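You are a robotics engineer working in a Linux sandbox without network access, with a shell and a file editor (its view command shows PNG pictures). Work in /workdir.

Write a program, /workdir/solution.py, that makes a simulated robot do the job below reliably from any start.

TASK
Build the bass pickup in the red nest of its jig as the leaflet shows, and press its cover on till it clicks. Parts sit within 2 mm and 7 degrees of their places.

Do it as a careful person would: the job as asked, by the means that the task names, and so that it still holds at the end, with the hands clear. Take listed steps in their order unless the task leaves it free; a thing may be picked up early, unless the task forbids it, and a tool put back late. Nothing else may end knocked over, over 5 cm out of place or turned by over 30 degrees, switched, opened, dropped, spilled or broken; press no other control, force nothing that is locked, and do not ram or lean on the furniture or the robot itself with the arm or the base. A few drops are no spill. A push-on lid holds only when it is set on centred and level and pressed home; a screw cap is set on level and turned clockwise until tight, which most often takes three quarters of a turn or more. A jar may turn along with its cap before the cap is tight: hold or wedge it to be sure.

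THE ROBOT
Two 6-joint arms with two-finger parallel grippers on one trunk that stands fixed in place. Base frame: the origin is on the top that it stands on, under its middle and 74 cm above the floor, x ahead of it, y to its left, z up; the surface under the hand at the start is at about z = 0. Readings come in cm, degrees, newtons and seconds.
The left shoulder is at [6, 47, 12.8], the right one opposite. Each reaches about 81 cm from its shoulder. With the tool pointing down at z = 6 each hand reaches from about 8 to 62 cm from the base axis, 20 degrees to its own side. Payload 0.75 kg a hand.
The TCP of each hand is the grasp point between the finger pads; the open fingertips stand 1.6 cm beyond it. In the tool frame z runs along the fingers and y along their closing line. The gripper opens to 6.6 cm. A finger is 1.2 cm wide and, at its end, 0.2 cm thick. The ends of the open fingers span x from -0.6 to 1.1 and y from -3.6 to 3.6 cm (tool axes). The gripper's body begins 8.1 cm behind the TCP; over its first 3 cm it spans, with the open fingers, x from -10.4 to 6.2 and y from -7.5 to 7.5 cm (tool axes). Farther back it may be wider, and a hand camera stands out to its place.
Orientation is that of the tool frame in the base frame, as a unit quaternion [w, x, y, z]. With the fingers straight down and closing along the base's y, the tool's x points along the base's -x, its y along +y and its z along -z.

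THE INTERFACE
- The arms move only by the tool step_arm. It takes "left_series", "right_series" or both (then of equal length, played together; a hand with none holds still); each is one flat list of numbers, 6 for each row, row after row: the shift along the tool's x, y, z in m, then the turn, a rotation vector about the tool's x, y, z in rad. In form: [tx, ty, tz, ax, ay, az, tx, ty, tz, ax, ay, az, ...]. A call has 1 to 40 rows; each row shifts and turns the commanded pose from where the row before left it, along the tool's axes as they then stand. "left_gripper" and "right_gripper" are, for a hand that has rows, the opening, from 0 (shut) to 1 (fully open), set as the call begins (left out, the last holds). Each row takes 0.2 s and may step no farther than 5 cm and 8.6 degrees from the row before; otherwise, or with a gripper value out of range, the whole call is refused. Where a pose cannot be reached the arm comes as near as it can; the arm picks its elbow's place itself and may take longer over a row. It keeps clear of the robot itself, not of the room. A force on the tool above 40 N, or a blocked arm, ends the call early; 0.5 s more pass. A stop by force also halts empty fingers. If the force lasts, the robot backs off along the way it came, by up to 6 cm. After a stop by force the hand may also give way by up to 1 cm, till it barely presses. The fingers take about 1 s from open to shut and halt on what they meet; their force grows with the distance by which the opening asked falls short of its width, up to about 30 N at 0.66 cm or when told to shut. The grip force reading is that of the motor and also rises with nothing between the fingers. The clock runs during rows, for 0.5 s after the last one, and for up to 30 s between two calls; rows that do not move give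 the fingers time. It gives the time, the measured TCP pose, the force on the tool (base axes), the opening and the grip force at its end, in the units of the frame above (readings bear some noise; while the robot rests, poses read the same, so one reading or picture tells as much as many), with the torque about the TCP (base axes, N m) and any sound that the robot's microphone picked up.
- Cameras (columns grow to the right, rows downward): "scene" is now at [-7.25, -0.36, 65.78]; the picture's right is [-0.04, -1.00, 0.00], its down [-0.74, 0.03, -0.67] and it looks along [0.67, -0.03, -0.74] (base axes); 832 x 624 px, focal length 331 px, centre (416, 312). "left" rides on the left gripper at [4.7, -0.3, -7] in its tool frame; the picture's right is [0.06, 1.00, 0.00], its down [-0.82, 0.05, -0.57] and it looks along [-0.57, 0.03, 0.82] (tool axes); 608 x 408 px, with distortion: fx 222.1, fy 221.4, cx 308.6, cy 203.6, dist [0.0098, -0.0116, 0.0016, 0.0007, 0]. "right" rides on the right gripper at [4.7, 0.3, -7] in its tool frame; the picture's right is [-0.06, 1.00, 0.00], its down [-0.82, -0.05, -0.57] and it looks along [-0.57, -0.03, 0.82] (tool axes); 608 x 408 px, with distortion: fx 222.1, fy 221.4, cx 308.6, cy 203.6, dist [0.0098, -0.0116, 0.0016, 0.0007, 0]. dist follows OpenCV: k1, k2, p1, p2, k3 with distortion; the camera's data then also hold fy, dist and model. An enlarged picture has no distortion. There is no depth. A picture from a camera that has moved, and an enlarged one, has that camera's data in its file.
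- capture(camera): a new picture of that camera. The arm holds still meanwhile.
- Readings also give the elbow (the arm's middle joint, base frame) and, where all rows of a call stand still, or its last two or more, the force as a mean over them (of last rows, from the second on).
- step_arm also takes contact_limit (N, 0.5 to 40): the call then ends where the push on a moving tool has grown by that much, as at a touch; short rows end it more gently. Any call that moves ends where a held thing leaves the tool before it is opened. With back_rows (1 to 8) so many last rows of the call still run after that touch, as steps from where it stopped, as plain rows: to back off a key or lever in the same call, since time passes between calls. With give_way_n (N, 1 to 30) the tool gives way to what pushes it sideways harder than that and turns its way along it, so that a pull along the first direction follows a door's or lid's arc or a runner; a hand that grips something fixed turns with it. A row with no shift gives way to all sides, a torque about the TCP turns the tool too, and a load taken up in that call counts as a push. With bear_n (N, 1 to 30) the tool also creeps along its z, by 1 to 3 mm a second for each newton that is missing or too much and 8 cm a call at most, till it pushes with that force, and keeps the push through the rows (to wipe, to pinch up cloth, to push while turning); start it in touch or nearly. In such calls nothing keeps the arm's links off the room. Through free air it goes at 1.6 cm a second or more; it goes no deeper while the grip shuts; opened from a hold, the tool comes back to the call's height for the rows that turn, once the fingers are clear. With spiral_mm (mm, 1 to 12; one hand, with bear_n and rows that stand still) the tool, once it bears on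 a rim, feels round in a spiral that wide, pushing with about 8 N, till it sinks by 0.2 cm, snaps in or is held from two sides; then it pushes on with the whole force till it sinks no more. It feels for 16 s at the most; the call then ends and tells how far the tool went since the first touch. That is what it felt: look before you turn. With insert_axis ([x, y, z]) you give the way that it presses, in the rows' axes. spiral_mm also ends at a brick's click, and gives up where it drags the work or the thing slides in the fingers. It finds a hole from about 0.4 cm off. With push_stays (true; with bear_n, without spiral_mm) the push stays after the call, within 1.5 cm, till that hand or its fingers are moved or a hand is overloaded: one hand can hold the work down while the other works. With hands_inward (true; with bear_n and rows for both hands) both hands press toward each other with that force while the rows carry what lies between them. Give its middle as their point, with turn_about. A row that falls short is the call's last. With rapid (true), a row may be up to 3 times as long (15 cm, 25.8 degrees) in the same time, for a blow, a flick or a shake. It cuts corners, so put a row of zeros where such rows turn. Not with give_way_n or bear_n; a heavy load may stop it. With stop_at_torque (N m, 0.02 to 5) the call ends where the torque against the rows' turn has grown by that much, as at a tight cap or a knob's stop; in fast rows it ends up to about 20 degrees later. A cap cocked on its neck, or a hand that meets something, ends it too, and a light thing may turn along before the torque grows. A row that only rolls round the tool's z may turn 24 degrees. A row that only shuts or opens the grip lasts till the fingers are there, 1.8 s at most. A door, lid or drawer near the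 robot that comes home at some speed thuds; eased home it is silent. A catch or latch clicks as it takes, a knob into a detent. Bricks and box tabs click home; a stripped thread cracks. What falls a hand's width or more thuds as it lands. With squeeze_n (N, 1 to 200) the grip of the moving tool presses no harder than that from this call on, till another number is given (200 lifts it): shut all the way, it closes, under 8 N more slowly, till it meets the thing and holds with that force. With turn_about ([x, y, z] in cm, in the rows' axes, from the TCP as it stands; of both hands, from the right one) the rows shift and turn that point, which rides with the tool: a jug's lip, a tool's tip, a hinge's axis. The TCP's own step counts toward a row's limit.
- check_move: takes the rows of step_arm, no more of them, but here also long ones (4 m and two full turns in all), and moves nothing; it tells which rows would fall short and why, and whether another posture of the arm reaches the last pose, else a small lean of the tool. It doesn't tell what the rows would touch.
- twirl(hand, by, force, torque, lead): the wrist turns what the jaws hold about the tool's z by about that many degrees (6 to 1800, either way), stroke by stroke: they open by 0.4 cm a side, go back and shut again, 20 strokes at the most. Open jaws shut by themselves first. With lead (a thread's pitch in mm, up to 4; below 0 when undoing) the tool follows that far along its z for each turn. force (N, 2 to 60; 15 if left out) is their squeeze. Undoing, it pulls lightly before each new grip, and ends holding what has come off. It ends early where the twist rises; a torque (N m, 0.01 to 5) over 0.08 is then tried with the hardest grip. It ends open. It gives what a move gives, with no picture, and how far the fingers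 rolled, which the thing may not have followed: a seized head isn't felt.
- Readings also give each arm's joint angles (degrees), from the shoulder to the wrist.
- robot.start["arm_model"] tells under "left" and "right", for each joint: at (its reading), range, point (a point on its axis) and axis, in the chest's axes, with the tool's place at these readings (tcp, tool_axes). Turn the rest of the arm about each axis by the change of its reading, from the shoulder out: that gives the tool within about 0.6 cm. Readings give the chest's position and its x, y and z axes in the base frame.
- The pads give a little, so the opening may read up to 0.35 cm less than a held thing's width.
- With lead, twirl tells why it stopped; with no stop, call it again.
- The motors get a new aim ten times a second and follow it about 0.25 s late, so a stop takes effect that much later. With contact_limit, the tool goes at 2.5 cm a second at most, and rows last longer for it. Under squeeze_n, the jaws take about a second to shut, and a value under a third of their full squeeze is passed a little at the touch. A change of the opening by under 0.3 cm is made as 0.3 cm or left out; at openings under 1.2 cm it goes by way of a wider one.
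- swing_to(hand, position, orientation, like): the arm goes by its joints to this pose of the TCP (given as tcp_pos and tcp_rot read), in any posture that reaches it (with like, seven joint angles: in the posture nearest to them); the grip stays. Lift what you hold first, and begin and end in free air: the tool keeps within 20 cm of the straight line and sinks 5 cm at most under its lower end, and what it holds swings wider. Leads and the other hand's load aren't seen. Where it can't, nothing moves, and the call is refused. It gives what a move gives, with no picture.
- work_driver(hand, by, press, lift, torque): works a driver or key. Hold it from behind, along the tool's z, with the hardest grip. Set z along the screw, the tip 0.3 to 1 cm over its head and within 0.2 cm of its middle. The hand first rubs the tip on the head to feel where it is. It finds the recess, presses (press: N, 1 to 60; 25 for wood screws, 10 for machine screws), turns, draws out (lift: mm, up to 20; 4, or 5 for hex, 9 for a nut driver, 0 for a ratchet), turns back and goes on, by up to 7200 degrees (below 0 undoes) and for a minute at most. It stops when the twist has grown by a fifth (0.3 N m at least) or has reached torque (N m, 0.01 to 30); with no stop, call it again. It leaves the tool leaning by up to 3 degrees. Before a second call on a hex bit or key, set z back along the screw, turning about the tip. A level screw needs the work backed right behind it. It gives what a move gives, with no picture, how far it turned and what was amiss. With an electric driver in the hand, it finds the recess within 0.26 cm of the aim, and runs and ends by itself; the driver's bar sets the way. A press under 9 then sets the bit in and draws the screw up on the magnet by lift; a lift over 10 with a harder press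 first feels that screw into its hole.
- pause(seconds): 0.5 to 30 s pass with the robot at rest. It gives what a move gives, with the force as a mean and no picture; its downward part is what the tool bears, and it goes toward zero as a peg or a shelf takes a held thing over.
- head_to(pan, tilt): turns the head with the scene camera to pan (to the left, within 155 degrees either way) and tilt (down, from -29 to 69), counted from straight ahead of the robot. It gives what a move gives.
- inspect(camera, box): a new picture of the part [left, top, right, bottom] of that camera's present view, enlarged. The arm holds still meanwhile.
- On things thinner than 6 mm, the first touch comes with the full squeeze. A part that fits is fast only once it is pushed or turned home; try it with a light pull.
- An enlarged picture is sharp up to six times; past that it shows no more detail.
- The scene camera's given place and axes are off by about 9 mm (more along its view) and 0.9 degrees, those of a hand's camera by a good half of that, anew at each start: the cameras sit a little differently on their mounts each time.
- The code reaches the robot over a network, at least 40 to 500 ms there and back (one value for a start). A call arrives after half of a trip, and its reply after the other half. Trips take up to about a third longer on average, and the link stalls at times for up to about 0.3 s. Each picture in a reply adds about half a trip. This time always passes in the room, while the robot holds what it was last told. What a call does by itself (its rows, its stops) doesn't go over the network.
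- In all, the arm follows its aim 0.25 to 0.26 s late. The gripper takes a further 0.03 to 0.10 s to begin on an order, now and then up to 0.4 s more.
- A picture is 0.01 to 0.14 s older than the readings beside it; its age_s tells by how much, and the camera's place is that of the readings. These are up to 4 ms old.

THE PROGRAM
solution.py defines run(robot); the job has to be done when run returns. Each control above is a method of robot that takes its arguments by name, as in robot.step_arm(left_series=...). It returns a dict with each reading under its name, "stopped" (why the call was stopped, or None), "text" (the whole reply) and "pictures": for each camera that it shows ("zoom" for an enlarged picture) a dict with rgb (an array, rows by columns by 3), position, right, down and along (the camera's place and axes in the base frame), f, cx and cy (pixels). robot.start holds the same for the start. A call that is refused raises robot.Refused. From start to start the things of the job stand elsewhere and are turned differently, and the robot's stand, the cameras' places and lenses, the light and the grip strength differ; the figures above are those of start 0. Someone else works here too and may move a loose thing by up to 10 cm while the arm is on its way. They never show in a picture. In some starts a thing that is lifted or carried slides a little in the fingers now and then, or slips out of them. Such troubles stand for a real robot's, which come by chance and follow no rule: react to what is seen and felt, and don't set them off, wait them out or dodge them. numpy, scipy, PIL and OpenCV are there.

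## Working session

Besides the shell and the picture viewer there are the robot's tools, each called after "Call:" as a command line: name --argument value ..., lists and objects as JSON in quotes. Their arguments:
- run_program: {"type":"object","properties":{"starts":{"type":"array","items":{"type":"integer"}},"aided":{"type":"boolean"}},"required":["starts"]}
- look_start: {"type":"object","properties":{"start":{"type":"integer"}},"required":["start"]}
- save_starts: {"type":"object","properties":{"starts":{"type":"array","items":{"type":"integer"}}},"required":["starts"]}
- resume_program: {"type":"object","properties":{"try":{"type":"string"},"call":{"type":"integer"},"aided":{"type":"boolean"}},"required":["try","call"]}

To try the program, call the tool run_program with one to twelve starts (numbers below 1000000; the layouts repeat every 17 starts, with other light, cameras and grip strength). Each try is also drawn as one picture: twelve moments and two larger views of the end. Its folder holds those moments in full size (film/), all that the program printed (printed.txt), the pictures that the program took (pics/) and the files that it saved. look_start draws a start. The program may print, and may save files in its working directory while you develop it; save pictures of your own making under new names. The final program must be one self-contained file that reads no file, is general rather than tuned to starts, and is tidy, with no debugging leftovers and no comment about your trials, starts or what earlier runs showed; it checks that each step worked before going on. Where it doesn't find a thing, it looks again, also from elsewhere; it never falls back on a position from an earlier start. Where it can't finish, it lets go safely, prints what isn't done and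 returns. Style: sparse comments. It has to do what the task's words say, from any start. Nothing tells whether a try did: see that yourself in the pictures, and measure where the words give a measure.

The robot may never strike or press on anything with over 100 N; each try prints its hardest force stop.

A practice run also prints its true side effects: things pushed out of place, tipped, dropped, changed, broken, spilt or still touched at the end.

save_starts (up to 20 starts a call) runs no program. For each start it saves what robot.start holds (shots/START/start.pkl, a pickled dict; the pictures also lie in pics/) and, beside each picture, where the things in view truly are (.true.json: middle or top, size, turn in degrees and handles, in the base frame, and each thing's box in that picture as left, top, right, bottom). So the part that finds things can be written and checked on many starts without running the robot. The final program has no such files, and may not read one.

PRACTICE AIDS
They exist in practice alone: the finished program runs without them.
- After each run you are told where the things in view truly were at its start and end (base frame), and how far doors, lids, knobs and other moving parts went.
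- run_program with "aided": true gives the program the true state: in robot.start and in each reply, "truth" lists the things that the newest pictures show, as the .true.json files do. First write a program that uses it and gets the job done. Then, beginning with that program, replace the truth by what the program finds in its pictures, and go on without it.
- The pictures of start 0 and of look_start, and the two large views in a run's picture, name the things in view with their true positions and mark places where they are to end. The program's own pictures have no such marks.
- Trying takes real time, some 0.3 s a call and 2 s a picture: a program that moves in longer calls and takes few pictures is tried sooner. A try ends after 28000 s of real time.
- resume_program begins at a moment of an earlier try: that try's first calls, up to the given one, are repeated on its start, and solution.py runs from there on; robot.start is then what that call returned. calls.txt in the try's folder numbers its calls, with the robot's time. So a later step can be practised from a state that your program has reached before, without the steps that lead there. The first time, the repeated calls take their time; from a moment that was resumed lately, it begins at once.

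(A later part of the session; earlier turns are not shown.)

```bash
cd /workdir && cat src/h_survey.py src/i_plan.py
```

```text
# ---------------------------------------------------------------- the survey of the table

TABLE_X, TABLE_Y = (1.0, 68.0), (-48.0, 54.0)
LEAFLET_LEAN, CLUTTER_HEIGHT = 20 * DEG, 7.2
ON_SIDE, ON_FLANK = about_y(90 * DEG), rot([90 * DEG, 0, 0])


def postures(shape):
    """The ways in which a shape can lie on a level face, as its poses there."""
    turns = [np.eye(3)] + {POLE: [ON_SIDE], SPACER: [ON_FLANK], MAGNET: [ON_FLANK]}.get(shape, [])
    return [pose(UP * (np.abs(R) @ shape.size)[2] / 2 - R[:, 2] * shape.size[2] / 2, R) for R in turns]


def mosaic(tiles):
    """Joins enlarged pictures of one camera."""
    f = np.mean([t["f"] for t in tiles])
    low = np.min([np.array([-t["cx"], -t["cy"]]) * f / t["f"] for t in tiles], 0)
    high = np.max([(np.array(t["rgb"].shape[1::-1]) - [t["cx"], t["cy"]]) * f / t["f"] for t in tiles], 0)
    size = tuple((high - low).astype(int))
    total = np.zeros((*size[::-1], 4), np.float32)
    for t in tiles:
        k = f / t["f"]
        place = np.c_[k * np.eye(2), (k - 1) / 2 - low - k * np.array([t["cx"], t["cy"]])]
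        rows, columns = (np.minimum(np.arange(n), np.arange(n)[::-1]) for n in t["rgb"].shape[:2])
        layer = np.dstack([t["rgb"], np.ones(t["rgb"].shape[:2])]) * np.minimum.outer(rows, columns)[..., None]
        total += cv2.warpAffine(layer.astype(np.float32), place, size)
    return {"rgb": (total[..., :3] / np.maximum(total[..., 3:], 1e-3)).astype(np.uint8), "f": f,
            "cx": -low[0], "cy": -low[1]}


def disc(radius):
    return cv2.getStructuringElement(cv2.MORPH_ELLIPSE, (2 * int(radius) + 1,) * 2)


def peaks(score, least, apart, most):
    score = score.copy()
    for _ in range(most):
        cell = np.unravel_index(score.argmax(), score.shape)
        if score[cell] < least:
            return
        yield cell, score[cell]
        cv2.circle(score, (int(cell[1]), int(cell[0])), int(apart), -1, -1)


class Survey(View):
    """A wide view of the table. Each thing found is struck out of the maps of colours."""

    def __init__(self, picture, camera):
        super().__init__(picture, camera)
        self.scale = self.f / norm(camera[:3, 3] - self.on_level(self.size / 2, 0))
        light = np.log(self.light - 32)
        warmth, level = light[..., 0] - light[..., 2], light.mean(2)
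        middle = self.blot([np.array([[x, y, 0.0] for x in (8, 48) for y in (-30, 40)])])
        warmth -= np.median(warmth[middle])
        level -= np.median(level[middle])
        wood = ((np.abs(warmth) < 0.15) & (np.abs(level) < 0.3)).astype(np.float32)
        window = (int(14 * self.scale),) * 2
        warmth, level = (m - cv2.blur(m * wood, window) / (cv2.blur(wood, window) + 0.02) for m in (warmth, level))
        self.level = level
        self.grey = ramp(-warmth, 0.1, 0.22)
        self.pale = ramp(level, 0.18, 0.36)
        self.red = (warmth > 0.4) & (light[..., 1] - light[..., 2] < 0.45 * (light[..., 0] - light[..., 1]))
        self.marked = (np.abs(warmth) > 0.2) | (level > 0.33)
        self.open = np.ones(self.free.shape, bool)
        self.paper = np.zeros(self.free.shape, bool)

    def strike(self, shape, T):
        hulls = [carry(T, P) for P in shape.hull()]
        self.open &= ~self.blot(hulls, 2)
        self.marked &= ~self.blot(hulls, int(0.5 * self.scale))

    def strike_big(self):
        """Strikes out what is too large to be a part: the leaflets and the robot."""
        table = self.blot([np.array([[x, y, 0.0] for x in TABLE_X for y in TABLE_Y])]) & self.free
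        border = ~cv2.erode(table.astype(np.uint8), disc(3), borderValue=0).astype(bool)
        solid = cv2.morphologyEx(((self.grey > 0.5) & self.open & table).astype(np.uint8), cv2.MORPH_OPEN, disc(self.scale))
        for contour in cv2.findContours(solid, cv2.RETR_EXTERNAL, cv2.CHAIN_APPROX_SIMPLE)[0]:
            region = cv2.fillConvexPoly(np.zeros_like(solid), cv2.convexHull(contour), 1)
            if region.sum() > (8 if border[region > 0].any() else 200) * self.scale ** 2:
                region = cv2.dilate(region, disc(4)) > 0
                self.open &= ~region
                if np.median(self.level[region]) > 0:
                    self.paper |= region
        self.open &= ~border
        self.marked &= ~self.paper

    def strike_long(self):
        """Strikes out pale wood that is too long to be a spacer."""
        pale = cv2.morphologyEx(((self.pale > 0.5) & self.open).astype(np.uint8), cv2.MORPH_OPEN, disc(2))
        for contour in cv2.findContours(pale, cv2.RETR_EXTERNAL, cv2.CHAIN_APPROX_SIMPLE)[0]:
            sides = cv2.minAreaRect(self.on_level(contour[:, 0], 1.0)[:, :2].astype(np.float32))[1]
            if max(sides) > 13:
                region = cv2.drawContours(np.zeros_like(pale), [contour], 0, 1, -1)
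                self.open &= cv2.dilate(region, disc(0.3 * self.scale)) == 0

    def from_above(self, image, z, cell):
        x, y = np.meshgrid(np.arange(*TABLE_X, cell), np.arange(*TABLE_Y, cell), indexing="ij")
        uv = self.project(np.dstack([x, y, np.full(x.shape, z)]))
        return self.sample((image * self.open).astype(np.float32), uv) * self.shows(uv)

    def patches(self, shape, colour, most):
        """Level poses at which a patch of the colour has the shape's plan."""
        cell = float(np.clip(shape.size[1] / 8, 0.125, 0.3))
        above = self.from_above(colour, 0.75 * shape.solids[0][1], cell)
        axis = np.arange(-(count := int(norm(shape.size[:2]) / 2 / cell) + 6), count + 1) * cell
        grid = np.stack(np.meshgrid(axis, axis, indexing="ij"), -1)
        yaws, scores = np.arange(0, np.pi, 5 * DEG), []
        for yaw in yaws:
            d = np.min([outline.distance(grid @ about_z(yaw)[:2, :2]) for outline, _ in shape.solids], 0)
            inside, ring = d < 0, (d > 0.2) & (d < 0.8)
            scores.append(cv2.filter2D(above, -1, inside / inside.sum() - ring / ring.sum()))
        best = np.argmax(scores, 0)
        return [(flat(TABLE_X[0] + i * cell, TABLE_Y[0] + j * cell, 0, yaws[best[i, j]]), score)
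                for (i, j), score in peaks(np.max(scores, 0), 0.3, 0.4 * shape.size[0] / cell, most)]

    def jig(self):
        red = cv2.morphologyEx(self.red.astype(np.uint8), cv2.MORPH_OPEN, disc(1))
        red = cv2.dilate(red, disc(1.5 * self.scale))
        fits = []
        for contour in cv2.findContours(red, cv2.RETR_EXTERNAL, cv2.CHAIN_APPROX_SIMPLE)[0]:
            corners = self.on_level(contour[:, 0], NEST_FLOOR)[:, :2].astype(np.float32)
            (x, y), sides, angle = cv2.minAreaRect(corners)
            if 11 < max(sides) < 17 and 7 < min(sides) < 12:
                guess = flat(x, y, 0, (angle + 90 * (sides[0] < sides[1])) * DEG)
                fits.append(locate(self, [(JIG, HERE)], guess, spread(0.5, 1.0, 1.0, 3)))
        return max(fits, key=lambda fit: fit.score, default=None)

    def parts(self, shape, count, others, least):
        """The best matches of a shape, count at the most."""
        found = []
        if shape is SPACER:
            self.strike_long()
        for guess, colour in self.patches(shape, self.pale if shape in (COVER, SPACER) else self.grey, 4 * count):
            if sum(rank > 1.1 for rank, _ in found) >= count and colour < 0.6:
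                break
            near = neighbours(others, guess, shape.size[0] / 2 + 2)
            fits = [locate(self, [(shape, HERE)], guess @ U, spread(0.3, 0.2, 0.5, 3), near) for U in postures(shape)]
            fit = max(fits, key=lambda fit: fit.merit + 0.06 * (fit is fits[0]))
            if fit.score < 0.72 and colour > 0.6:
                leaning = locate(self, [(shape, HERE)], lifted(guess, 0.4), spread(0.4, 0.3, 6, 4), near)
                fit = leaning if leaning.merit > fit.merit + 0.08 else fit
            if fit.score > least + 0.18 * (shape is SPACER):
                found.append((fit.score + 0.5 * colour, fit))
        fits = [fit for rank, fit in sorted(found, key=lambda item: -item[0])[:count] if rank > least + 0.4]
        for fit in fits:
            self.strike(shape, fit.T)
        return fits

    def pole_spots(self, others):
        """Specks of grey on the wood, and edges on the jig or the rack that are not theirs: pixel, floor, strength."""
        specks = cv2.GaussianBlur(self.from_above(self.grey * ramp(self.level, -0.7, -0.4), 1.5, 0.125), (0, 0), 2.4)
        specks -= 2 * cv2.GaussianBlur(specks, (0, 0), 10)
        for (i, j), strength in peaks(specks, 0.2, 9, 16):
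            yield self.project([TABLE_X[0] + i * 0.125, TABLE_Y[0] + j * 0.125, 1.5]), 0.0, strength
        for shape, T in others:
            if shape in (JIG, RACK):
                strange = self.blot([carry(T, shape.hull()[0])]).astype(np.uint8)
                for other, U in neighbours(others, T, 9):
                    for u, v in self.project(carry(U, other.P[visible(self, other, U)])).astype(int).tolist():
                        cv2.circle(strange, (u, v), int(0.2 * self.scale), 0, -1)
                energy = cv2.GaussianBlur(np.linalg.norm(self.grain(1), axis=2) * strange, (0, 0), 0.5 * self.scale)
                for (v, u), strength in peaks(energy, 0.17, 1.5 * self.scale, 4):
                    yield np.array([u, v]), shape.solids[0][1], min(strength + 0.1, 0.45)

    def poles(self, count, others, least):
        found = []
        for uv, floor, strength in self.pole_spots(others):
            x, y, _ = self.on_level(uv, floor + (1.2 if floor else POLE_HEIGHT))
            near = neighbours(others, flat(x, y), 3)
            guesses = [flat(x, y, floor)]
            if not floor and any(shape is JIG for shape, _ in near):
                guesses.append(flat(*self.on_level(uv, PLATE_TOP + POLE_HEIGHT)[:2], PLATE_TOP))
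            doubt = spread(0.45 if floor else 0.2, 0.06, 1, 1)
            fits = [locate(self, [(POLE, HERE)], T, doubt, near, 2) for T in guesses]
            if max(fit.score for fit in fits) < 0.62:
                fits += lying_poles(self, *self.on_level(uv, floor + 0.8)[:2], floor, 0.3, near)
            fits = [fit for fit in fits if supported(POLE, fit.T, near)]
            if fits:
                fit = max(fits, key=lambda fit: fit.merit - 0.06 * (lean_of(fit.T) > 1))
                found.append((fit.merit + 2 * strength, fit))
        kept = []
        for rank, fit in sorted(found, key=lambda item: -item[0]):
            apart = all(norm(middle_of(POLE, fit.T) - middle_of(POLE, other.T)) > 1.2 for other in kept)
            if rank > 0.2 + 2.4 * least and apart and len(kept) < count:
                kept.append(fit)
                self.strike(POLE, fit.T)
        return kept

    def crowded(self, P):
        """Which points may lie in the leaflets, or in things that have no model."""
        def covered(mask, Q):
            u = np.clip(self.project(Q), 0, self.size - 1).astype(int)
            return mask[u[:, 1], u[:, 0]]

        foot = P * [1, 1, 0]
        behind = foot - np.outer(P[:, 2], [np.tan(LEAFLET_LEAN), 0, 0]) + [0.7, 0, 0]
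        behind[:, 0] = np.minimum(behind[:, 0], TABLE_X[1] - 2)
        low = (P[:, 2] < CLUTTER_HEIGHT) & covered(self.marked, P) & covered(self.marked, foot)
        return low | covered(self.paper, behind)


def lying_poles(view, x, y, floor, doubt, others):
    away = np.arctan2(y - view.camera[1, 3], x - view.camera[0, 3])
    return [locate(view, [(POLE, HERE)], flat(x, y, floor, away + turn * DEG) @ postures(POLE)[1],
                   spread(doubt, 0.06, 1, 12), others, 2) for turn in range(105, 270, 30)]


def middle_of(shape, T):
    return carry(T, UP * shape.size[2] / 2)


def neighbours(placed, T, reach):
    return [(shape, U) for shape, U in placed if shape.distance(carry(inv(U), T[:3, 3])) < reach]


def supported(shape, T, others):
    """Whether a thing at T stands on the table or on one of the others, and in none of them."""
    middle = middle_of(shape, T)
    foot = middle - UP * (np.abs(T[2, :3]) @ shape.size) / 2
    room = [other.distance(carry(inv(U), [middle, foot])) for other, U in others]
    return all(a > 0.2 and b > -0.25 for a, b in room) and min([foot[2]] + [b for _, b in room]) < 0.25


# ---------------------------------------------------------------- planning grasps and paths

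# Grips per shape: turn of the closing line, width, heights of the fingertips and shifts from the middle, with costs.
GRIPS = {
    BASE: [(0, 4.8, {0.27: 0}, {0: 0, 0.8: 0.3, 1.5: 0.6, 2.5: 1.5})],
    MAGNET: [(0, 1.19, {0.42: 0}, {0: 0, 1: 0.4, 2: 1.2})],
    SPACER: [(0, 0.495, {0.42: 0}, {0: 0, 1: 0.2, 2: 0.6, 2.6: 1.2}), (90, 6.0, {0.42: 1.5, 0.2: 1.6}, {0: 0, 0.25: 0.3})],
    COIL: [(0, 2.3, {0.5: 0, 0.88: 0.6}, {0: 0, 1: 0.4, 2: 1.0, 2.8: 1.8})],
    POLE: [(0, 0.95, {1.15: 0, 1.45: 0.5}, {0: 0, 0.2: 0.6})],
    COVER: [(0, 5.3, {1.0: 0, 1.55: 0.5}, {0: 0, 1: 0.3, 2: 0.9, 3: 1.8})]}
LEANS = (0, 8, 16, 25, 35, 55)
SPARES = ((1.0, 0), (0.6, 0.4), (0.35, 1.0))
TURN_OVER = rot([np.pi, 0, 0])
BODY = np.array([[x, y, z] for x in (-3.5, 0, 3.5) for y in np.linspace(-7.5, 7.5, 7) for z in (9.7, 13)]
                + [[x, y, z] for x, low in ((-10.4, 10.5), (-8, 9.7), (-5.5, 9.7), (6.2, 8.5)) for y in (-2.8, 0, 2.8)
                   for z in (low, 13.5)]
                + [[x, y, z] for x in (-3, 3) for y in (-3, 3) for z in (17, 21)])


@functools.cache
def finger_points(opening):
    corners = np.vstack(finger_hulls(opening, (0, 0.3, 0.7, 1.2, 2, 3, 4.2, 5.5))).reshape(-1, 4, 3)
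    return np.vstack([corners[:, a] + t * (corners[:, b] - corners[:, a])
                      for a, b in ((0, 3), (1, 2)) for t in (0, 0.25, 0.5, 0.75, 1)])


@functools.cache
def grasps(shape):
    """Cost, width and pose of the hand in the part's frame, the best first."""
    found = []
    for turn, width, tips, shifts in GRIPS[shape]:
        for (tip, a), (shift, b), lean in itertools.product(tips.items(), shifts.items(), LEANS):
            if lean * DEG < 0.3 + 2 * (shape.solids[-1][1] - tip - 0.25) * (shape is not BASE) or shape is SPACER:
                for x, angle in itertools.product({shift, -shift}, {lean * DEG, -lean * DEG}):
                    G = pose((x - 0.15 * np.sin(angle), 0, tip + 0.5 * abs(np.sin(angle))), about_y(angle))
                    cost = a + b + lean / (25 if shape is POLE else 12) * (1.3 if angle > 0 else 1)
                    found.append((cost, width, flat(0, 0, 0, turn * DEG) @ G))
    return sorted(found, key=lambda grasp: grasp[0])


def likenesses(shape, T):
    """The poses that look the same as T."""
    turns = [flat(0, 0, 0, a) for a in np.linspace(0, 2 * np.pi, 16 if shape is POLE else 2, endpoint=False)]
    if lean_of(T) > 1:
        turns += [U @ pose(UP * shape.size[2], TURN_OVER) for U in turns]
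    return [T @ U for U in turns]


def tightness(room):
    return np.inf if room < -0.04 else 3.0 * np.exp(-room / 0.13)


class Room:
    """What a hand has to keep clear of."""

    def __init__(self, placed, survey, arms):
        self.placed, self.survey = placed, survey
        self.inverses = [inv(T) for _, T in placed]
        self.middles = np.array([T[:3, 3] for _, T in placed])
        self.radii = np.array([norm(shape.size) / 2 + 2.5 for shape, _ in placed])
        self.columns = [((0, 0), 3.0, 99), ((0, 0), 5.5, 2)]
        for arm in arms:
            self.columns += [(arm.chain.shoulder[:2], 6.5, 16), (arm.chain.shoulder[:2], 10.5, 1.5)]

    def gaps(self, P):
        """How far the points are beside and above each solid near them."""
        pairs = [(np.linalg.norm(P[:, :2] - middle, axis=1) - radius, P[:, 2] - top) for middle, radius, top in self.columns]
        off = np.linalg.norm(np.maximum(0, np.maximum(P.min(0) - self.middles, self.middles - P.max(0))), axis=1)
        for k in np.flatnonzero(off < self.radii):
            Q = carry(self.inverses[k], P)
            pairs += [(outline.distance(Q[:, :2]), np.abs(Q[:, 2] - top / 2) - top / 2)
                      for outline, top in self.placed[k][0].solids]
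        return np.hstack(pairs)

    def distance(self, P):
        return self.gaps(P).max(0).min()

    def cost(self, H, opening, drops=(0.0,)):
        """The cost of having the hand at H, or at the best of some heights above it, and that height."""
        fingers, body = carry(H, finger_points(opening)), carry(H, BODY)
        if fingers[:, 2].min() < 0.03:
            return np.inf, 0.0
        beside, above = self.gaps(fingers)
        beside, above = beside[beside < 1], above[beside < 1]
        cost, drop = min((tightness(beside[above + drop < 0.05].min(initial=1)) + 2 * drop, drop) for drop in drops)
        if cost < np.inf:
            cost += tightness((min(self.distance(body), body[:, 2].min()) - 0.5) / 4)
            cost += 20 * self.survey.crowded(np.vstack([fingers, body])).mean() ** 0.5
        return cost, drop

    def passage(self, H, opening, load):
        """The cost of passing through a pose at speed."""
        P = carry(H, np.vstack([*finger_hulls(opening), BODY, load]))
        return 3 * max(0, 1.2 - self.distance(P)) + 20 * self.survey.crowded(P - UP).mean() ** 0.5


class Move:
    """A part's way to an end pose in one grasp G; it is let go of this much (drop) above that."""

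    def __init__(self, cost, arm, G, width, part, start, opening, end, drop):
        self.cost, self.arm, self.G, self.width, self.part = cost, arm, G, width, part
        self.turn, self.opening, self.end, self.drop = inv(part.T) @ start, opening, end, drop


def loose_by(width):
    return min(max(width + 0.5, 1.25), WIDEST)


def cheapest(arm, poses, G, rate, bound):
    """The pose, of some given as (cost, pose), that is best to hold in the grasp G: its cost, itself, and what else
    rate gives besides the cost of the hand's pose."""
    best = (np.inf, None, None)
    poses = [(cost, T, T @ G) for cost, T in poses if cost < bound]
    poses = [(cost + arm.strain(H), T, H) for cost, T, H in poses if H[2, 2] > 0.5 and abs(H[2, 1]) < 0.3]
    for strain, T, H in sorted(poses, key=lambda item: item[0]):
        if strain > min(bound, best[0] - 0.05):
            break
        cost, detail = rate(H)
        if strain + cost < best[0]:
            best = (strain + cost, T, detail)
    return best


def best_move(arms, rooms, ends, most_drop=0.0, bound=12.0):
    """The cheapest way to bring one of some parts, each given with the room round it, to one of the ends."""
    best, drops = None, np.arange(0, most_drop + 0.01, 0.05)
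    shape = next(iter(rooms)).shape
    for (grip, width, G), arm in itertools.product(grasps(shape), arms):
        openings = [(min(max(width + spare, 1.2 - extra / 4), WIDEST), extra) for spare, extra in SPARES]
        put = None
        for part, room in rooms.items():
            def rate(H):
                return min((room.cost(H, opening)[0] + extra, opening) for opening, extra in openings)

            if put is None:
                put = cheapest(arm, ends, G, lambda H: room.cost(H, loose_by(width), drops), bound - grip)
            take = cheapest(arm, [(0, T) for T in likenesses(shape, part.T)], G, rate, bound - grip - put[0])
            if grip + put[0] + take[0] < bound - 0.05:
                bound = grip + put[0] + take[0]
                best = Move(bound, arm, G, width, part, *take[1:], *put[1:])
    return best
```

```bash
cd /workdir && cat src/j_job.py src/dev.py src/dev2.py
```

```text
# ---------------------------------------------------------------- the job

CARRY_HEIGHT = 6.3
COIL_FLOOR = GROOVE_FLOOR + BAR_HEIGHT
FAR_OFF = spread(5, 0.04, 0.5, 30)


class Seat:
    """Where a part belongs: its pose on its carrier, and from how high above that the way is tight."""

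    def __init__(self, shape, carrier, U, entry, most_drop=0.0):
        self.shape, self.carrier, self.ideal, self.entry, self.most_drop = shape, carrier, U, entry, most_drop
        self.found = None

    def place(self):
        """The seat's pose on the jig."""
        return self.ideal if self.carrier is None else self.carrier.found @ self.ideal


def seats():
    """The steps of the leaflet."""
    base = Seat(BASE, None, flat(0, 0, NEST_FLOOR), NEST_TOP - NEST_FLOOR)
    bars = [Seat(shape, base, flat(0, y, GROOVE_FLOOR), BASE_TOP - GROOVE_FLOOR)
            for shape, y in ((MAGNET, 0), (SPACER, SIDE_GROOVE), (SPACER, -SIDE_GROOVE))]
    coils = [Seat(COIL, base, flat(0, ROW * y, COIL_FLOOR), PIN_TOP - COIL_FLOOR, 0.45) for y in SIDES]
    depth = COIL_FLOOR + COIL_HEIGHT - BASE_TOP
    poles = [Seat(POLE, coil, flat(x, 0, BASE_TOP - COIL_FLOOR), depth, 1.2) for coil in coils for x in HOLES]
    return [[base], bars[:1], bars[1:], coils, poles, [Seat(COVER, base, flat(0, 0, FLANGE), 2.25)]]


def corners(shape, T):
    return carry(T, shape.size * np.array(list(itertools.product((-0.5, 0.5), (-0.5, 0.5), (0, 1)))))


def at_height(H, z):
    return lifted(H, max(0, z - H[2, 3]))


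def levelled(T, floor):
    """The nearest pose that lies flat on a level face at this height."""
    k = np.abs(T[2, :3]).argmax()
    axis = T[:3, k] * np.sign(T[2, k])
    R = rot(np.cross(axis, UP)) @ T[:3, :3]
    return pose((*T[:2, 3], floor), R)


class Bench:
    """What the robot knows of the table, and its ways of looking at it."""

    def __init__(self, robot):
        self.robot, self.head = robot, Head()
        self.arms = [Arm(robot, side) for side in ("left", "right")]
        self.steps = seats()
        self.jig = self.rig = self.survey = None
        self.things = []

    def seated(self):
        return [seat for step in self.steps for seat in step if seat.found is not None]

    def placed(self, but=None):
        built = [(seat.shape, self.jig.T @ seat.found) for seat in self.seated()]
        return [(JIG, self.jig.T)] + built + [(thing.shape, thing.T) for thing in self.things if thing is not but]

    def room(self, but=None):
        return Room(self.placed(but), self.survey, self.arms)

    def park(self, arm):
        side = np.sign(arm.chain.shoulder[1])
        H = flat(28 if side > 0 else 22, 50 * side, 22, np.pi)
        if arm.adrift:
            arm.anchor()
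        if norm(arm.hand()[:3, 3] - H[:3, 3]) > 6:
            hub = flat(27, 30 * side, 20, np.pi)
            arm.go(at_height(arm.hand(), 12), *([hub] if side * arm.hand()[1, 3] < 25 else []), H, pace=4.5)

    def measure_fingers(self, arm):
        """Finds where the camera sits on the hand, from the fingers at two openings."""
        T, doubt = HERE, arm.doubt[6:12, 6:12]
        for opening in (WIDEST / 2, WIDEST):
            arm.grip(opening)
            picture = self.robot.inspect(camera=arm.side, box=[194, 130, 424, 284])["pictures"]["zoom"]
            fit = locate(View(picture, arm.mount), [(finger_shape(arm.width), HERE)], T, doubt, tries=6)
            trace("fingers", arm.side, fit.score, gap(fit.T, HERE) * [1, 1, 1, 57, 57, 57])  #DEV
            T, doubt = fit.T, np.linalg.inv(np.linalg.inv(doubt) + fit.info)
        arm.mount, arm.doubt[6:12, 6:12] = inv(T) @ arm.mount, doubt + spread(0.02, 0.02, 0.1, 0.1)

    def overview(self):
        """A sharp picture of the whole table."""
        for arm in self.arms:
            self.park(arm)
        self.robot.head_to(pan=0, tilt=60)
        lens, tiles = self.robot.start["pictures"]["scene"], []
        size = np.array(lens["rgb"].shape[1::-1])
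        for middle in itertools.product((-0.52, -0.05, 0.42), (-0.2, 0.17)):
            box = [np.clip(size / 2 + lens["f"] * (middle + side * np.array([0.297, 0.223])), 0, size) for side in SIDES]
            tiles.append(self.robot.inspect(camera="scene", box=np.ravel(box).astype(int).tolist())["pictures"]["zoom"])
        self.given = camera_pose(tiles[0])
        self.survey = Survey(mosaic(tiles), self.head.camera(self.given))

    def find_jig(self):
        fit = self.survey.jig()
        if fit is None or fit.score < 0.4:
            raise Trouble("the jig is not to be seen")
        self.jig = Thing(JIG, flat(*fit.T[:2, 3], 0, yaw_of(fit.T)), spread(5, 0.02, 0.05, 30))
        self.rig.add(self.head, self.given, self.survey, self.jig, fit)
        self.survey.camera = self.head.camera(self.given)

    def find_parts(self):
        survey, self.things = self.survey, []
        survey.camera = self.head.camera(self.given)
        for shape, T in self.placed():
            survey.strike(shape, T)
        survey.strike_big()
        wanted = [RACK, REST] + [seat.shape for step in self.steps for seat in step if seat.found is None]
        sightings = []
        for shape in (RACK, BASE, COVER, COIL, REST, MAGNET, SPACER, POLE):
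            if count := wanted.count(shape):
                others = self.placed()
                fits = survey.poles(count, others, 0.5) if shape is POLE else survey.parts(shape, count, others, 0.5)
                for fit in fits:
                    self.things.append(self.resting(shape, fit.T, others))
                    sightings.append((self.things[-1], fit))
                trace("found", shape.name, len(fits), "of", count, *[np.r_[fit.T[:3, 3], fit.score] for fit in fits])  #DEV
        for thing, fit in sightings:
            self.rig.add(self.head, self.given, survey, thing, fit)
        survey.camera = self.head.camera(self.given)

    def resting(self, shape, T, others):
        """A thing seen at T, which most likely lies flat on the table or on a fixture."""
        k = np.abs(T[2, :3]).argmax()
        middle = middle_of(shape, T)
        foot = middle[2] - shape.size[k] / 2
        floors = [0] + [other.solids[0][1] for other, U in neighbours(others, T, 0.3) if other in (JIG, RACK)]
        floor = min(floors, key=lambda z: abs(z - foot))
        if abs(T[2, k]) < np.cos(2.5 * DEG) or abs(floor - foot) > 0.4:
            return Thing(shape, T, spread(5, 0.3, 4, 30))
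        R = rot(np.cross(T[:3, k] * np.sign(T[2, k]), UP)) @ T[:3, :3]
        T = pose(np.r_[middle[:2], floor + shape.size[k] / 2] - R[:, 2] * shape.size[2] / 2, R)
        return Thing(shape, T, spread(5, 0.04, 0.7, 1 if shape is POLE and k == 2 else 30))

    def sight(self, arm, thing, view=None, others=(), least=0.5):
        """Measures a thing with a hand's camera, and gives its pose as it is from the arm's present posture."""
        doubt = self.rig.doubt(arm, arm.q, thing)
        if view is None:
            off = np.sqrt(np.linalg.eigvalsh(doubt[:3, :3])[-1]) / norm(thing.T[:3, 3] - arm.camera(arm.q)[:3, 3])
            view = arm.look(corners(thing.shape, thing.T), 15 + 2.5 * off * arm.lens["f"])
        near = [(shape, U) for shape, U in neighbours(self.placed(thing), thing.T, thing.shape.size[0] / 2 + 2)
                if U is not thing.T]
        fit = locate(view, [(thing.shape, HERE)], thing.T, doubt, near + list(others))
        trace(" sight", thing.shape.name, fit.score, fit.count, fit.surprise, gap(fit.T, thing.T) * [10, 10, 10, 57, 57, 57])  #DEV
        note("fit", shape=thing.shape.name, T=fit.T, prior=thing.T, doubt=doubt, camera=view.camera, others=[(s.name, U) for s, U in near + list(others)], score=fit.score)  #DEV
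        if fit.score < least:
            return None
        T = self.rig.add(arm, arm.q, view, thing, fit)
        view.camera = arm.camera(arm.q)
        return T

    def calibrate(self, arm):
        """Looks at the jig from several postures, which tells the errors of the arm's readings."""
        out = self.jig.T[:3, 3] - arm.chain.shoulder
        azimuth, reach, seen = np.arctan2(out[1], out[0]), np.hypot(*out[:2]), 0
        for turn, height, lean in ((0, 13, 0), (55, 10, 0), (0, 8, -20), (-55, 10, 0), (-20, 7, 12), (20, 7, 0)):
            H = flat(*self.jig.T[:2, 3], height, azimuth + np.pi + turn * DEG) @ pose(R=about_y(-lean * DEG))
            H[:2, 3] += H[:2, 0] * height * np.tan((14 - lean) * DEG) - unit(out[:2]) * max(0, reach - 58)
            arm.go(at_height(arm.hand(), height), H, pace=4.5)
            seen += self.sight(arm, self.jig) is not None
        trace("errors", arm.side, arm.errors * np.r_[[57] * 6, 1, 1, 1, 57, 57, 57, 1, 1, 1])  #DEV
        if seen < 3:
            raise Trouble(f"the {arm.side} hand's camera does not show the jig")

    def prepare(self):
        for arm in self.arms:
            self.park(arm)
            self.measure_fingers(arm)
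        self.rig = Rig([self.head, *self.arms])
        self.overview()
        self.find_jig()
        for arm in self.arms:
            self.calibrate(arm)
            self.park(arm)
        self.find_parts()

    def travel(self, arm, goal, load=np.zeros((0, 3)), opening=None, but=None):
        """Takes a hand over the things to a pose above them, as low as the way is clear."""
        for other in self.arms:
            if other is not arm:
                self.park(other)
        room, start, options = self.room(but), arm.hand(), []
        for height, via_hub in itertools.product((CARRY_HEIGHT, 9.5, 13), (False, True)):
            goals = [at_height(start, height), at_height(goal, height), goal]
            if via_hub:
                goals[1:1] = [pose((27, 0.35 * arm.chain.shoulder[1], height), H[:3, :3]) for H in (start, goal)]
            cost = 0.1 * height + 0.5 * via_hub
            if cost < min([c for c, _ in options], default=np.inf):
                path = arm.route(goals[:-1])[len(arm.route(goals[:1])) - 1:]
                options.append((cost + max(room.passage(arm.hand(q), arm.width, load) for q in path), goals))
        cost, goals = min(options, key=lambda option: option[0])
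        trace(" travel", cost, len(goals), goals[0][2, 3], level=2)  #DEV
        arm.go(*goals, pace=2.5 if len(load) else 4.0, opening=opening)


class Job(Bench):
    """Picks the parts up and puts them in their seats."""

    def take(self, move):
        """Picks a part up, and gives its pose in the hand."""
        arm, part, G = move.arm, move.part, move.turn @ move.G
        self.travel(arm, at_height(part.T @ G, part.T[2, 3] + 5.5), opening=move.opening)
        T = self.sight(arm, part)
        if T is not None:
            tops = [corners(shape, U)[:, 2].max() for shape, U in [(part.shape, T)] + neighbours(self.placed(part), T @ G, 1.5)]
            rise = max(tops) + 0.5 - carry(T @ G, finger_points(move.opening))[:, 2].min()
            arm.go(lifted(T @ G, rise))
            T = self.sight(arm, part)
        if T is None:
            raise Trouble(f"the {part.shape.name} is not where it was")
        arm.trim(lifted(T @ G, rise), CLOSE * [1, 1, 3, 1, 1, 1])
        left = arm.sink(T @ G, stride=0.7)
        arm.trim(T @ G, limits(0.06, 0.04, 1.0, 1.0), tries=4)
        trace(" at grasp", left, gap(arm.hand(), T @ G) * [10, 10, 10, 57, 57, 57])  #DEV
        if abs((arm.hand() @ inv(G))[2, 3] - T[2, 3]) > 0.15:
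            raise Trouble(f"the fingers do not get down beside the {part.shape.name}")
        held = inv(arm.hand()) @ T @ move.turn
        arm.grip(0, 15)
        trace(" gripped", arm.width, arm.reply[arm.side + "_grasp_force"], gap(arm.hand(), T @ G) * [10, 10, 10, 57, 57, 57])  #DEV
        self.things.remove(part)
        if not move.width - 0.4 < arm.width < move.width + 0.2:
            raise Trouble(f"the {part.shape.name} is not in the fingers")
        ideal = inv(move.G)
        off = gap(held, ideal) * [1, 0, 1, 0, 1, 0]
        arm.go(lifted(arm.hand(), 1.0))
        return nudge(ideal, off)

    def in_hand(self, arm, shape, held, view):
        """Measures how a part sits in the fingers."""
        R = both(arm.hand())
        for doubt in (np.array([0.06, 0.02, 0.03, 0.3, 1.0, 0.3]), np.array([0.4, 0.04, 0.3, 1.0, 6.0, 1.0])):
            doubt = R @ np.diag(doubt * [1, 1, 1, DEG, DEG, DEG]) ** 2 @ R.T
            fit = locate(view, [(shape, HERE)], arm.hand() @ held, doubt)
            trace(" in hand", fit.score, fit.count, fit.surprise, gap(inv(arm.hand()) @ fit.T, held) * [10, 10, 10, 57, 57, 57])  #DEV
            note("fit", shape=shape.name, T=fit.T, prior=arm.hand() @ held, doubt=doubt, camera=view.camera, others=[], score=fit.score)  #DEV
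            if fit.score > 0.5 and fit.surprise < 25:
                return inv(arm.hand()) @ fit.T
        raise Trouble(f"the {shape.name} is no longer in the fingers")

    def measure(self, view, J, seat, doubt, others=()):
        """Fits a part that is in or near its seat, given the jig's pose."""
        rest = [(other.shape, J @ other.found) for other in self.seated() if other is not seat]
        prior = J @ (seat.place() if seat.found is None else seat.found)
        fit = locate(view, [(seat.shape, HERE)], prior, doubt, [(JIG, J), *rest, *others])
        trace(" measure", seat.shape.name, fit.score, fit.count, fit.surprise, gap(inv(J) @ fit.T, seat.place()) * [10, 10, 10, 57, 57, 57])  #DEV
        note("fit", shape=seat.shape.name, T=fit.T, prior=prior, doubt=doubt, camera=view.camera, others=[(s.name, U) for s, U in [(JIG, J), *rest, *others]], score=fit.score)  #DEV
        return fit

    def line_up(self, arm, seat, held):
        """Looks at a held part over its seat, and gives the seat's pose and the part's pose in the hand."""
        view = arm.look(np.vstack([corners(BASE, self.jig.T @ flat(0, 0, NEST_FLOOR)), corners(seat.shape, arm.hand() @ held)]))
        held = self.in_hand(arm, seat.shape, held, view)
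        J = self.sight(arm, self.jig, view, [(seat.shape, arm.hand() @ held)], 0.4)
        if J is None:
            raise Trouble("the jig is hidden")
        if seat.carrier is not None:
            fit = self.measure(view, J, seat.carrier, spread(0.04, 0.01, 0.1, 0.4), [(seat.shape, arm.hand() @ held)])
            if fit.score > 0.4:
                self.shift(seat.carrier, inv(J) @ fit.T)
        return J @ seat.place(), held

    def shift(self, seat, U):
        """Notes a seated part's new pose on the jig, which what it carries shares."""
        change = U @ inv(seat.found)
        for other in self.seated():
            link = other
            while link not in (seat, None):
                link = link.carrier
            if link is seat:
                other.found = change @ other.found

    def insert(self, move, seat, held):
        arm, shape = move.arm, seat.shape
        turn = inv(self.jig.T @ seat.place()) @ move.end
        turn = flat(0, 0, 0, yaw_of(turn) if shape is POLE else np.pi * round(yaw_of(turn) / np.pi))
        tolerance = limits(0.025, 0.1, 0.8 if shape is POLE else 0.4, 8 if shape is POLE else 0.25)
        self.travel(arm, lifted(self.jig.T @ seat.place() @ turn, seat.entry + 1.2) @ inv(held), corners(shape, held))
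        T, held = self.line_up(arm, seat, held)
        for attempt in range(4):
            arm.go(lifted(T @ turn, seat.entry + 0.3) @ inv(held))
            T, held = self.line_up(arm, seat, held)
            arm.trim(lifted(T @ turn, seat.entry + 0.22), tolerance, held)
            left = arm.sink(lifted(T @ turn, move.drop), held)
            trace(" sunk", shape.name, left, gap(arm.hand() @ held, T @ turn) * [10, 10, 10, 57, 57, 57])  #DEV
            if left + move.drop < seat.entry - 0.2 and left < (0.6 if shape is COVER else 0.15):
                break
        else:
            raise Trouble(f"the {shape.name} does not go in")
        self.let_go(arm, move.width)
        view = arm.look(corners(JIG, self.jig.T), 0)
        J = self.sight(arm, self.jig, view, [(shape, T)], 0.4)
        fit = self.measure(view, J, seat, spread(0.1, 0.2, 2, 1))
        seat.found = inv(J) @ fit.T

    def let_go(self, arm, width):
        arm.grip(loose_by(width))
        arm.go(lifted(arm.hand(), 0.6), lifted(arm.hand(), 3.5), pace=1.0)

    def set_down(self, move, held):
        arm, shape = move.arm, move.part.shape
        self.travel(arm, lifted(move.end, 2.5) @ inv(held), corners(shape, held))
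        held = self.in_hand(arm, shape, held, arm.look(corners(shape, arm.hand() @ held)))
        arm.go(lifted(move.end, 0.7) @ inv(held))
        left = arm.sink(lifted(move.end, -0.25), held)
        trace(" set down", left - 0.25)  #DEV
        T = arm.hand() @ held
        self.let_go(arm, move.width)
        self.things.append(Thing(shape, flat(*T[:2, 3], 0, yaw_of(T)), spread(0.2, 0.04, 0.7, 2)))

    def seat_move(self, parts, seat, bound=12.0):
        ends = [(0, T) for T in likenesses(seat.shape, self.jig.T @ seat.place())]
        return best_move(self.arms, {part: self.room(part) for part in parts}, ends, seat.most_drop, bound)

    def relay_move(self, part, seat):
        """A move to a free spot of the table, from where the part is easier to bring to its seat."""
        room, shape = self.room(part), part.shape
        rim = np.vstack([circle(r).samples(0.8)[0] for r in (0.5, shape.size[0] / 2 + 0.5)])
        spots = []
        for x, y in itertools.product(np.arange(14, 42, 2.0), np.arange(-20, 28, 2.0)):
            P = np.c_[rim + [x, y], np.full(len(rim), 3.0)]
            far = max(norm(arm.chain.shoulder[:2] - [x, y]) for arm in self.arms)
            if np.hypot(x, y) > 18 and not self.survey.crowded(P * [1, 1, 0.1]).any():
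                free = min(other.distance(carry(inv(U), P * [1, 1, 0.05])).min() for other, U in room.placed)
                if free > 0.5:
                    spots.append((2 * np.exp(-free / 1.2) + max(0, far - 52) / 4, x, y))
        ends = []
        for cost, x, y in sorted(spots)[:4]:
            for yaw in np.arange(0, np.pi, np.pi if shape is POLE else np.pi / 6):
                onward = self.seat_move([Thing(shape, flat(x, y, 0, yaw), None)], seat, 8) if seat else None
                if onward or not seat:
                    ends += [(cost + (onward.cost if seat else 0), T) for T in likenesses(shape, flat(x, y, 0, yaw))]
        return best_move(self.arms, {part: room}, ends, 0, 25)

    def fill(self, step):
        """Fills one seat of a step, or brings a part nearer to that."""
        parts = [part for part in self.things if part.shape is step[0].shape]
        if not parts:
            raise Trouble(f"no {step[0].shape.name} is to be seen")
        seat = next(seat for seat in step if seat.found is None)
        move = self.seat_move(parts, seat)
        if move is not None:
            trace("MOVE", seat.shape.name, move.arm.side, move.cost, move.part.T[:3, 3], "G", gap(move.G, HERE) * [1, 1, 1, 57, 57, 57], move.opening, move.drop)  #DEV
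            self.insert(move, seat, self.take(move))
            return
        moves = [move for move in (self.relay_move(part, seat) for part in parts[:1]) if move]
        if not moves:
            raise Trouble(f"no way to get at the {seat.shape.name}")
        move = moves[0]
        trace("RELAY", seat.shape.name, move.arm.side, move.cost, move.part.T[:3, 3], move.end[:2, 3], "G", gap(move.G, HERE) * [1, 1, 1, 57, 57, 57], move.opening)  #DEV
        self.set_down(move, self.take(move))


def run(robot):
    job = Job(robot)
    job.prepare()
    for step in job.steps:
        while any(seat.found is None for seat in step):
            job.fill(step)
import pickle as _pickle, cv2 as _cv2
class Logged:
    """Development wrapper: records every call and picture."""
    def __init__(s, robot):
        s._r = robot; s.start = robot.start; s.Refused = robot.Refused; s.log = []; s.n = 0; s.tag = ''
        s._f = open('log.pkl', 'wb'); s._put('start', {}, robot.start)
    def _put(s, name, k, r):
        q = {a: b for a, b in r.items() if a != 'pictures'}; q['pictures'] = {}
        for c, p in r.get('pictures', {}).items():
            q['pictures'][c] = {a: b for a, b in p.items() if a != 'rgb'}
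            q['pictures'][c]['file'] = f'p{s.n:04d}_{c}.jpg'
            _cv2.imwrite(f'p{s.n:04d}_{c}.jpg', p['rgb'][:, :, ::-1], [1, 97, _cv2.IMWRITE_JPEG_SAMPLING_FACTOR, _cv2.IMWRITE_JPEG_SAMPLING_FACTOR_444])
            p['n'] = s.n
        _pickle.dump((s.n, name, k, q, s.tag), s._f); s._f.flush(); s.n += 1
    def note(s, name, data):
        _pickle.dump((s.n, 'note', name, data, s.tag), s._f); s._f.flush()
    def __getattr__(s, name):
        def call(**k):
            r = getattr(s._r, name)(**k); s._put(name, k, r); return r
        return call

LOUD = 1
_R = None
def trace(*a, level=1):
    s = ' '.join(np.array2string(np.asarray(x, float), precision=2, suppress_small=True, separator=' ') if isinstance(x, np.ndarray)
                 else f'{x:.2f}' if isinstance(x, float) else str(x) for x in a)
    if _R is not None:
        with open('trace.txt', 'a') as f: f.write(f'{_R.n:4d} {s}\n')
    if level < LOUD: print(s)
def note(name, **data):
    if _R is not None: _R.note(name, data)
_run = run
def run(robot):
    global _R
    import time, traceback
    _R = Logged(robot); t0 = time.time()
    try: _run(_R)
    except Exception:
        trace(traceback.format_exc()); print(traceback.format_exc()[-600:])
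    print(f'calls {_R.n} real {time.time()-t0:.0f}s cpu {time.process_time():.0f}s')
```

```bash
cd /workdir && cat src/e5.py src/exp_base.py d7.py d12.py d1.py ld.py; ls runs; ls runs/011_start0 | head; ls runs/009_start0 | head
```

```text
def _run(robot):
    job=Job(robot); a,b=job.arms
    job.park(b); a.anchor()
    H=flat(33,10,9,np.pi/2); a.go(H,pace=4.5); a.anchor()
    def rec(tag):
        r=a.reply; note('x',tag=tag,q=a.q.copy(),cmd=a.chain.inverse(a.command),F=np.r_[r['left_ft_force'],r['left_ft_torque']],t=r['time'])
    def swing(q):
        a.command=a.chain.forward(q); x,y,z,w=Rotation.from_matrix(a.command[:3,:3]).as_quat().tolist()
        a.read(robot.swing_to(hand='left',position=a.command[:3,3].tolist(),orientation=[w,x,y,z],like=a.reply['left_joint angles']))
    c=a.chain.inverse(a.command)
    for tag,f in (('one',lambda q:a.play([q])),('four',lambda q:a.play([q]*4)),('swing',swing)):
        for d,n in ((0.06,25),(-0.06,25),(0.25,10),(-0.25,10)):
            for i in range(n):
                c=c+d*DEG*np.array([1,2,-1,1,1,1]); f(c); rec(tag)
import numpy as np
from scipy.spatial.transform import Rotation as Rot
def pose(r,h):
    q=r[h+'_tcp_rot']; T=np.eye(4); T[:3,:3]=Rot.from_quat([q[1],q[2],q[3],q[0]]).as_matrix(); T[:3,3]=r[h+'_tcp_pos']; return T
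def down(yaw,p,tilt=0):
    T=np.eye(4); T[:3,:3]=Rot.from_euler('z',yaw,degrees=True).as_matrix()@np.diag([-1,1,-1.])@Rot.from_euler('y',tilt,degrees=True).as_matrix(); T[:3,3]=p; return T
def rows(A,B,n):
    out=[];rv=Rot.from_matrix(A[:3,:3].T@B[:3,:3]).as_rotvec()/n; d=(B[:3,3]-A[:3,3])/n; R=A[:3,:3]
    for i in range(n):
        out+=list(R.T@d/100)+list(rv); R=R@Rot.from_rotvec(rv).as_matrix()
    return [float(x) for x in out]
class A0:
    def __init__(s,robot,h): s.r=robot; s.h=h; s.cmd=pose(robot.start,h)
    def go(s,*Ts,grip=None,still=1,**k):
        ser=[]
        for T in Ts:
            n=int(max(np.linalg.norm(T[:3,3]-s.cmd[:3,3])/3.5,Rot.from_matrix(s.cmd[:3,:3].T@T[:3,:3]).magnitude()/0.14))+1
            ser+=rows(s.cmd,T,n); s.cmd=T
        ser+=[0.]*6*still
        if grip is not None: k[s.h+'_gripper']=grip
        while len(ser)>240:
            s.r.step_arm(**{s.h+'_series':ser[:240]},**k); ser=ser[240:]
        return s.r.step_arm(**{s.h+'_series':ser},**k)
def proj(p,X):
    X=np.atleast_2d(X)-p['position']; z=X@p['along']
    return np.c_[p['cx']+p['f']*(X@p['right'])/z,p['cy']+p['f']*(X@p['down'])/z]
import sys
from geo import *
D=np.degrees
def calls(d):
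    L=[e for e in load(d) if e[1]!='note']; st=L[0][3]; K={h:Chain(st,h) for h in ('left','right')}; q={h:K[h].reading(st) for h in K}; C={h:K[h].forward(q[h]) for h in K}; out=[]
    for e in L[1:]:
        if 'left_tcp_pos' not in e[3]: continue
        before=dict(q); q={h:K[h].reading(e[3]) for h in K}
        if e[1]=='swing_to':
            w,x,y,z=e[2]['orientation']; C[e[2]['hand']]=pose(e[2]['position'],Rotation.from_quat([x,y,z,w]).as_matrix())
        if e[1]=='step_arm':
            for h in K:
                if h+'_series' in e[2]:
                    cs=[K[h].inverse(C[h])]
                    for r in np.reshape(e[2][h+'_series'],(-1,6)):
                        r=np.round(r,4); C[h]=C[h]@pose(r[:3]*100,rot(r[3:])); cs.append(K[h].inverse(C[h]))
                    out.append(dict(i=e[0],h=h,cs=np.array(cs),q0=before[h],q1=q[h],K=K[h],F=np.r_[e[3][h+'_ft_force'],e[3][h+'_ft_torque']],k=e[2],w=e[3][h+'_width'],t=e[3]['time']))
    return out
def plot(series,name,W=1400,H=220,rng=1.0):
    ims=[]
    for title,pts,lo,hi in series:
        im=np.full((H,W,3),255,np.uint8); n=max(p[0] for p in pts)+1
        for g in np.arange(np.ceil(lo/.5)*.5,hi,.5): y=int(H*(hi-g)/(hi-lo)); cv2.line(im,(0,y),(W,y),(200,200,200)); cv2.putText(im,f'{g}',(0,y),0,.4,(0,0,0))
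        for x,y,c in pts: cv2.circle(im,(int(30+x*(W-40)/n),int(H*(hi-y)/(hi-lo))),3,c,-1)
        cv2.putText(im,title,(40,14),0,.5,(0,0,0)); ims.append(im)
    show(name,ims,1)
if __name__=='__main__':
    X=[x for x in calls(sys.argv[1]) if x['h']==sys.argv[2]]
    S=[]
    for j in range(6):
        pts=[]
        for n,x in enumerate(X):
            e=D(x['cs'][-4:,j]-x['q1'][j]); m=D(x['q1'][j]-x['q0'][j]); big=np.abs(x['q1']-x['q0']).max()>3*DEG
            if m>.08: pts.append((n,e.max(),(255,150,150) if big else (255,0,0)))
            elif m<-.08: pts.append((n,e.min(),(150,150,255) if big else (0,0,255)))
        S.append((f'joint {j}',pts,*((-4.2,.6) if j==1 else (-1.7,1.2) if j in(2,4) else (-.7,.7))))
    plot(S,'a',H=180)
from d7 import *
import warnings; warnings.simplefilter('ignore')
L=load('runs/011_start0'); K=Chain(L[0][3],'left'); X=[e[3] for e in L if e[1]=='note' and e[2]=='x']
C=[K.forward(x['cmd']) for x in X]; Q=D(np.array([x['q'] for x in X]))
def score(Ts):
    c=D(np.array([K.inverse(T) for T in Ts])); out=[]
    for j in range(6):
        best=9
        for w in np.array([.1,1.0,.3,.05,.05,.05])[j]+np.arange(8)*.03:
            for m in np.array([0,-1.3,-.3,0,0,0])[j]+np.arange(-3,4)*.03:
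                p=np.clip(Q[:-1,j],c[1:,j]-m-w,c[1:,j]-m+w); best=min(best,np.std(p-Q[1:,j]))
        out.append(best)
    return np.array(out)
def fix(M): U,_,V=np.linalg.svd(M); return U@V
r=lambda v,s:np.round(np.asarray(v)/s)*s
reps={'none':lambda R,s:R,'quat':lambda R,s:Rotation.from_quat(r(Rotation.from_matrix(R).as_quat(),s)).as_matrix(),'rotvec':lambda R,s:rot(r(rotvec(R),s)),'mat':lambda R,s:fix(r(R,s))}
for o in ('xyz','XYZ','zyx','zxz','zyz'): reps['e'+o]=lambda R,s,o=o:Rotation.from_euler(o,r(Rotation.from_matrix(R).as_euler(o),s)).as_matrix()
res=[]
for name,f in reps.items():
    for s in ([1] if name=='none' else (.001,.002,.003,.005,.01,.1*DEG,.5*DEG,1*DEG)):
        for ps in (1e-6,.05,.1):
            v=score([pose(r(T[:3,3],ps),f(T[:3,:3],s)) for T in C]); res.append((v.sum(),name,s,ps,v))
for x in sorted(res,key=lambda x:x[0])[:8]+[x for x in res if x[1]=='none']: print(x[1:])
import sys
from ld import *
L=load(sys.argv[1]); a,b=int(sys.argv[2]),int(sys.argv[3]); D=np.degrees
f=lambda v:' '.join(f'{x:5.2f}' if abs(x)>.004 else '    .' for x in v)
for e in L:
    if e[1]=='note' and e[2]=='drive' and a<=e[0]<=b:
        d=e[3]; print(e[0],d['side'][0],d['n'],int(d['free']),'want',f(np.clip(D(d['goal']-d['start']),-9,9)),'| err',f(D(d['end']-d['goal'])),'| lead-end',f(D(d['lead']-d['end'])),'| band',f(D(d['band'][1:3].ravel())))
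import pickle,cv2,numpy as np,glob
np.set_printoptions(precision=2,suppress=True,linewidth=200)
def load(d):
    out=[]
    with open(f'{d}/log.pkl','rb') as f:
        while True:
            try: out.append(pickle.load(f))
            except Exception: break
    return out
def pic(d,e):
    p=dict(list(e[3]['pictures'].values())[0]); p['rgb']=cv2.imread(f"{d}/{p['file']}")[:,:,::-1].copy(); p['n']=e[0]; return p
def show(name,ims,cols=2,scale=1.0):
    ims=[cv2.resize(i,None,fx=scale,fy=scale,interpolation=cv2.INTER_AREA) if scale!=1 else i for i in ims]
    h=max(i.shape[0] for i in ims); w=max(i.shape[1] for i in ims); rows=(len(ims)+cols-1)//cols
    W=np.zeros((h*rows,w*cols,3),np.uint8)
    for k,i in enumerate(ims):
        if i.ndim==2: i=np.dstack([i]*3)
        W[(k//cols)*h:(k//cols)*h+i.shape[0],(k%cols)*w:(k%cols)*w+i.shape[1]]=i
    cv2.imwrite(f'/workdir/v/{name}.png',W[:,:,::-1])
002_start0
003_start0
004_start1
004_start16
004_start17
004_start2
004_start5
005_start0
006_start12
006_start6
006_start7
007_start10
007_start4
007_start8
008_start0
009_start0
010_start0
011_start0
calls.txt
film
film.png
log.pkl
p0000_left.jpg
p0000_right.jpg
p0000_scene.jpg
pics
printed.txt
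solution.py
calls.txt
film
film.png
log.pkl
p0000_left.jpg
p0000_right.jpg
p0000_scene.jpg
p0004_zoom.jpg
p0006_zoom.jpg
p0010_zoom.jpg
```

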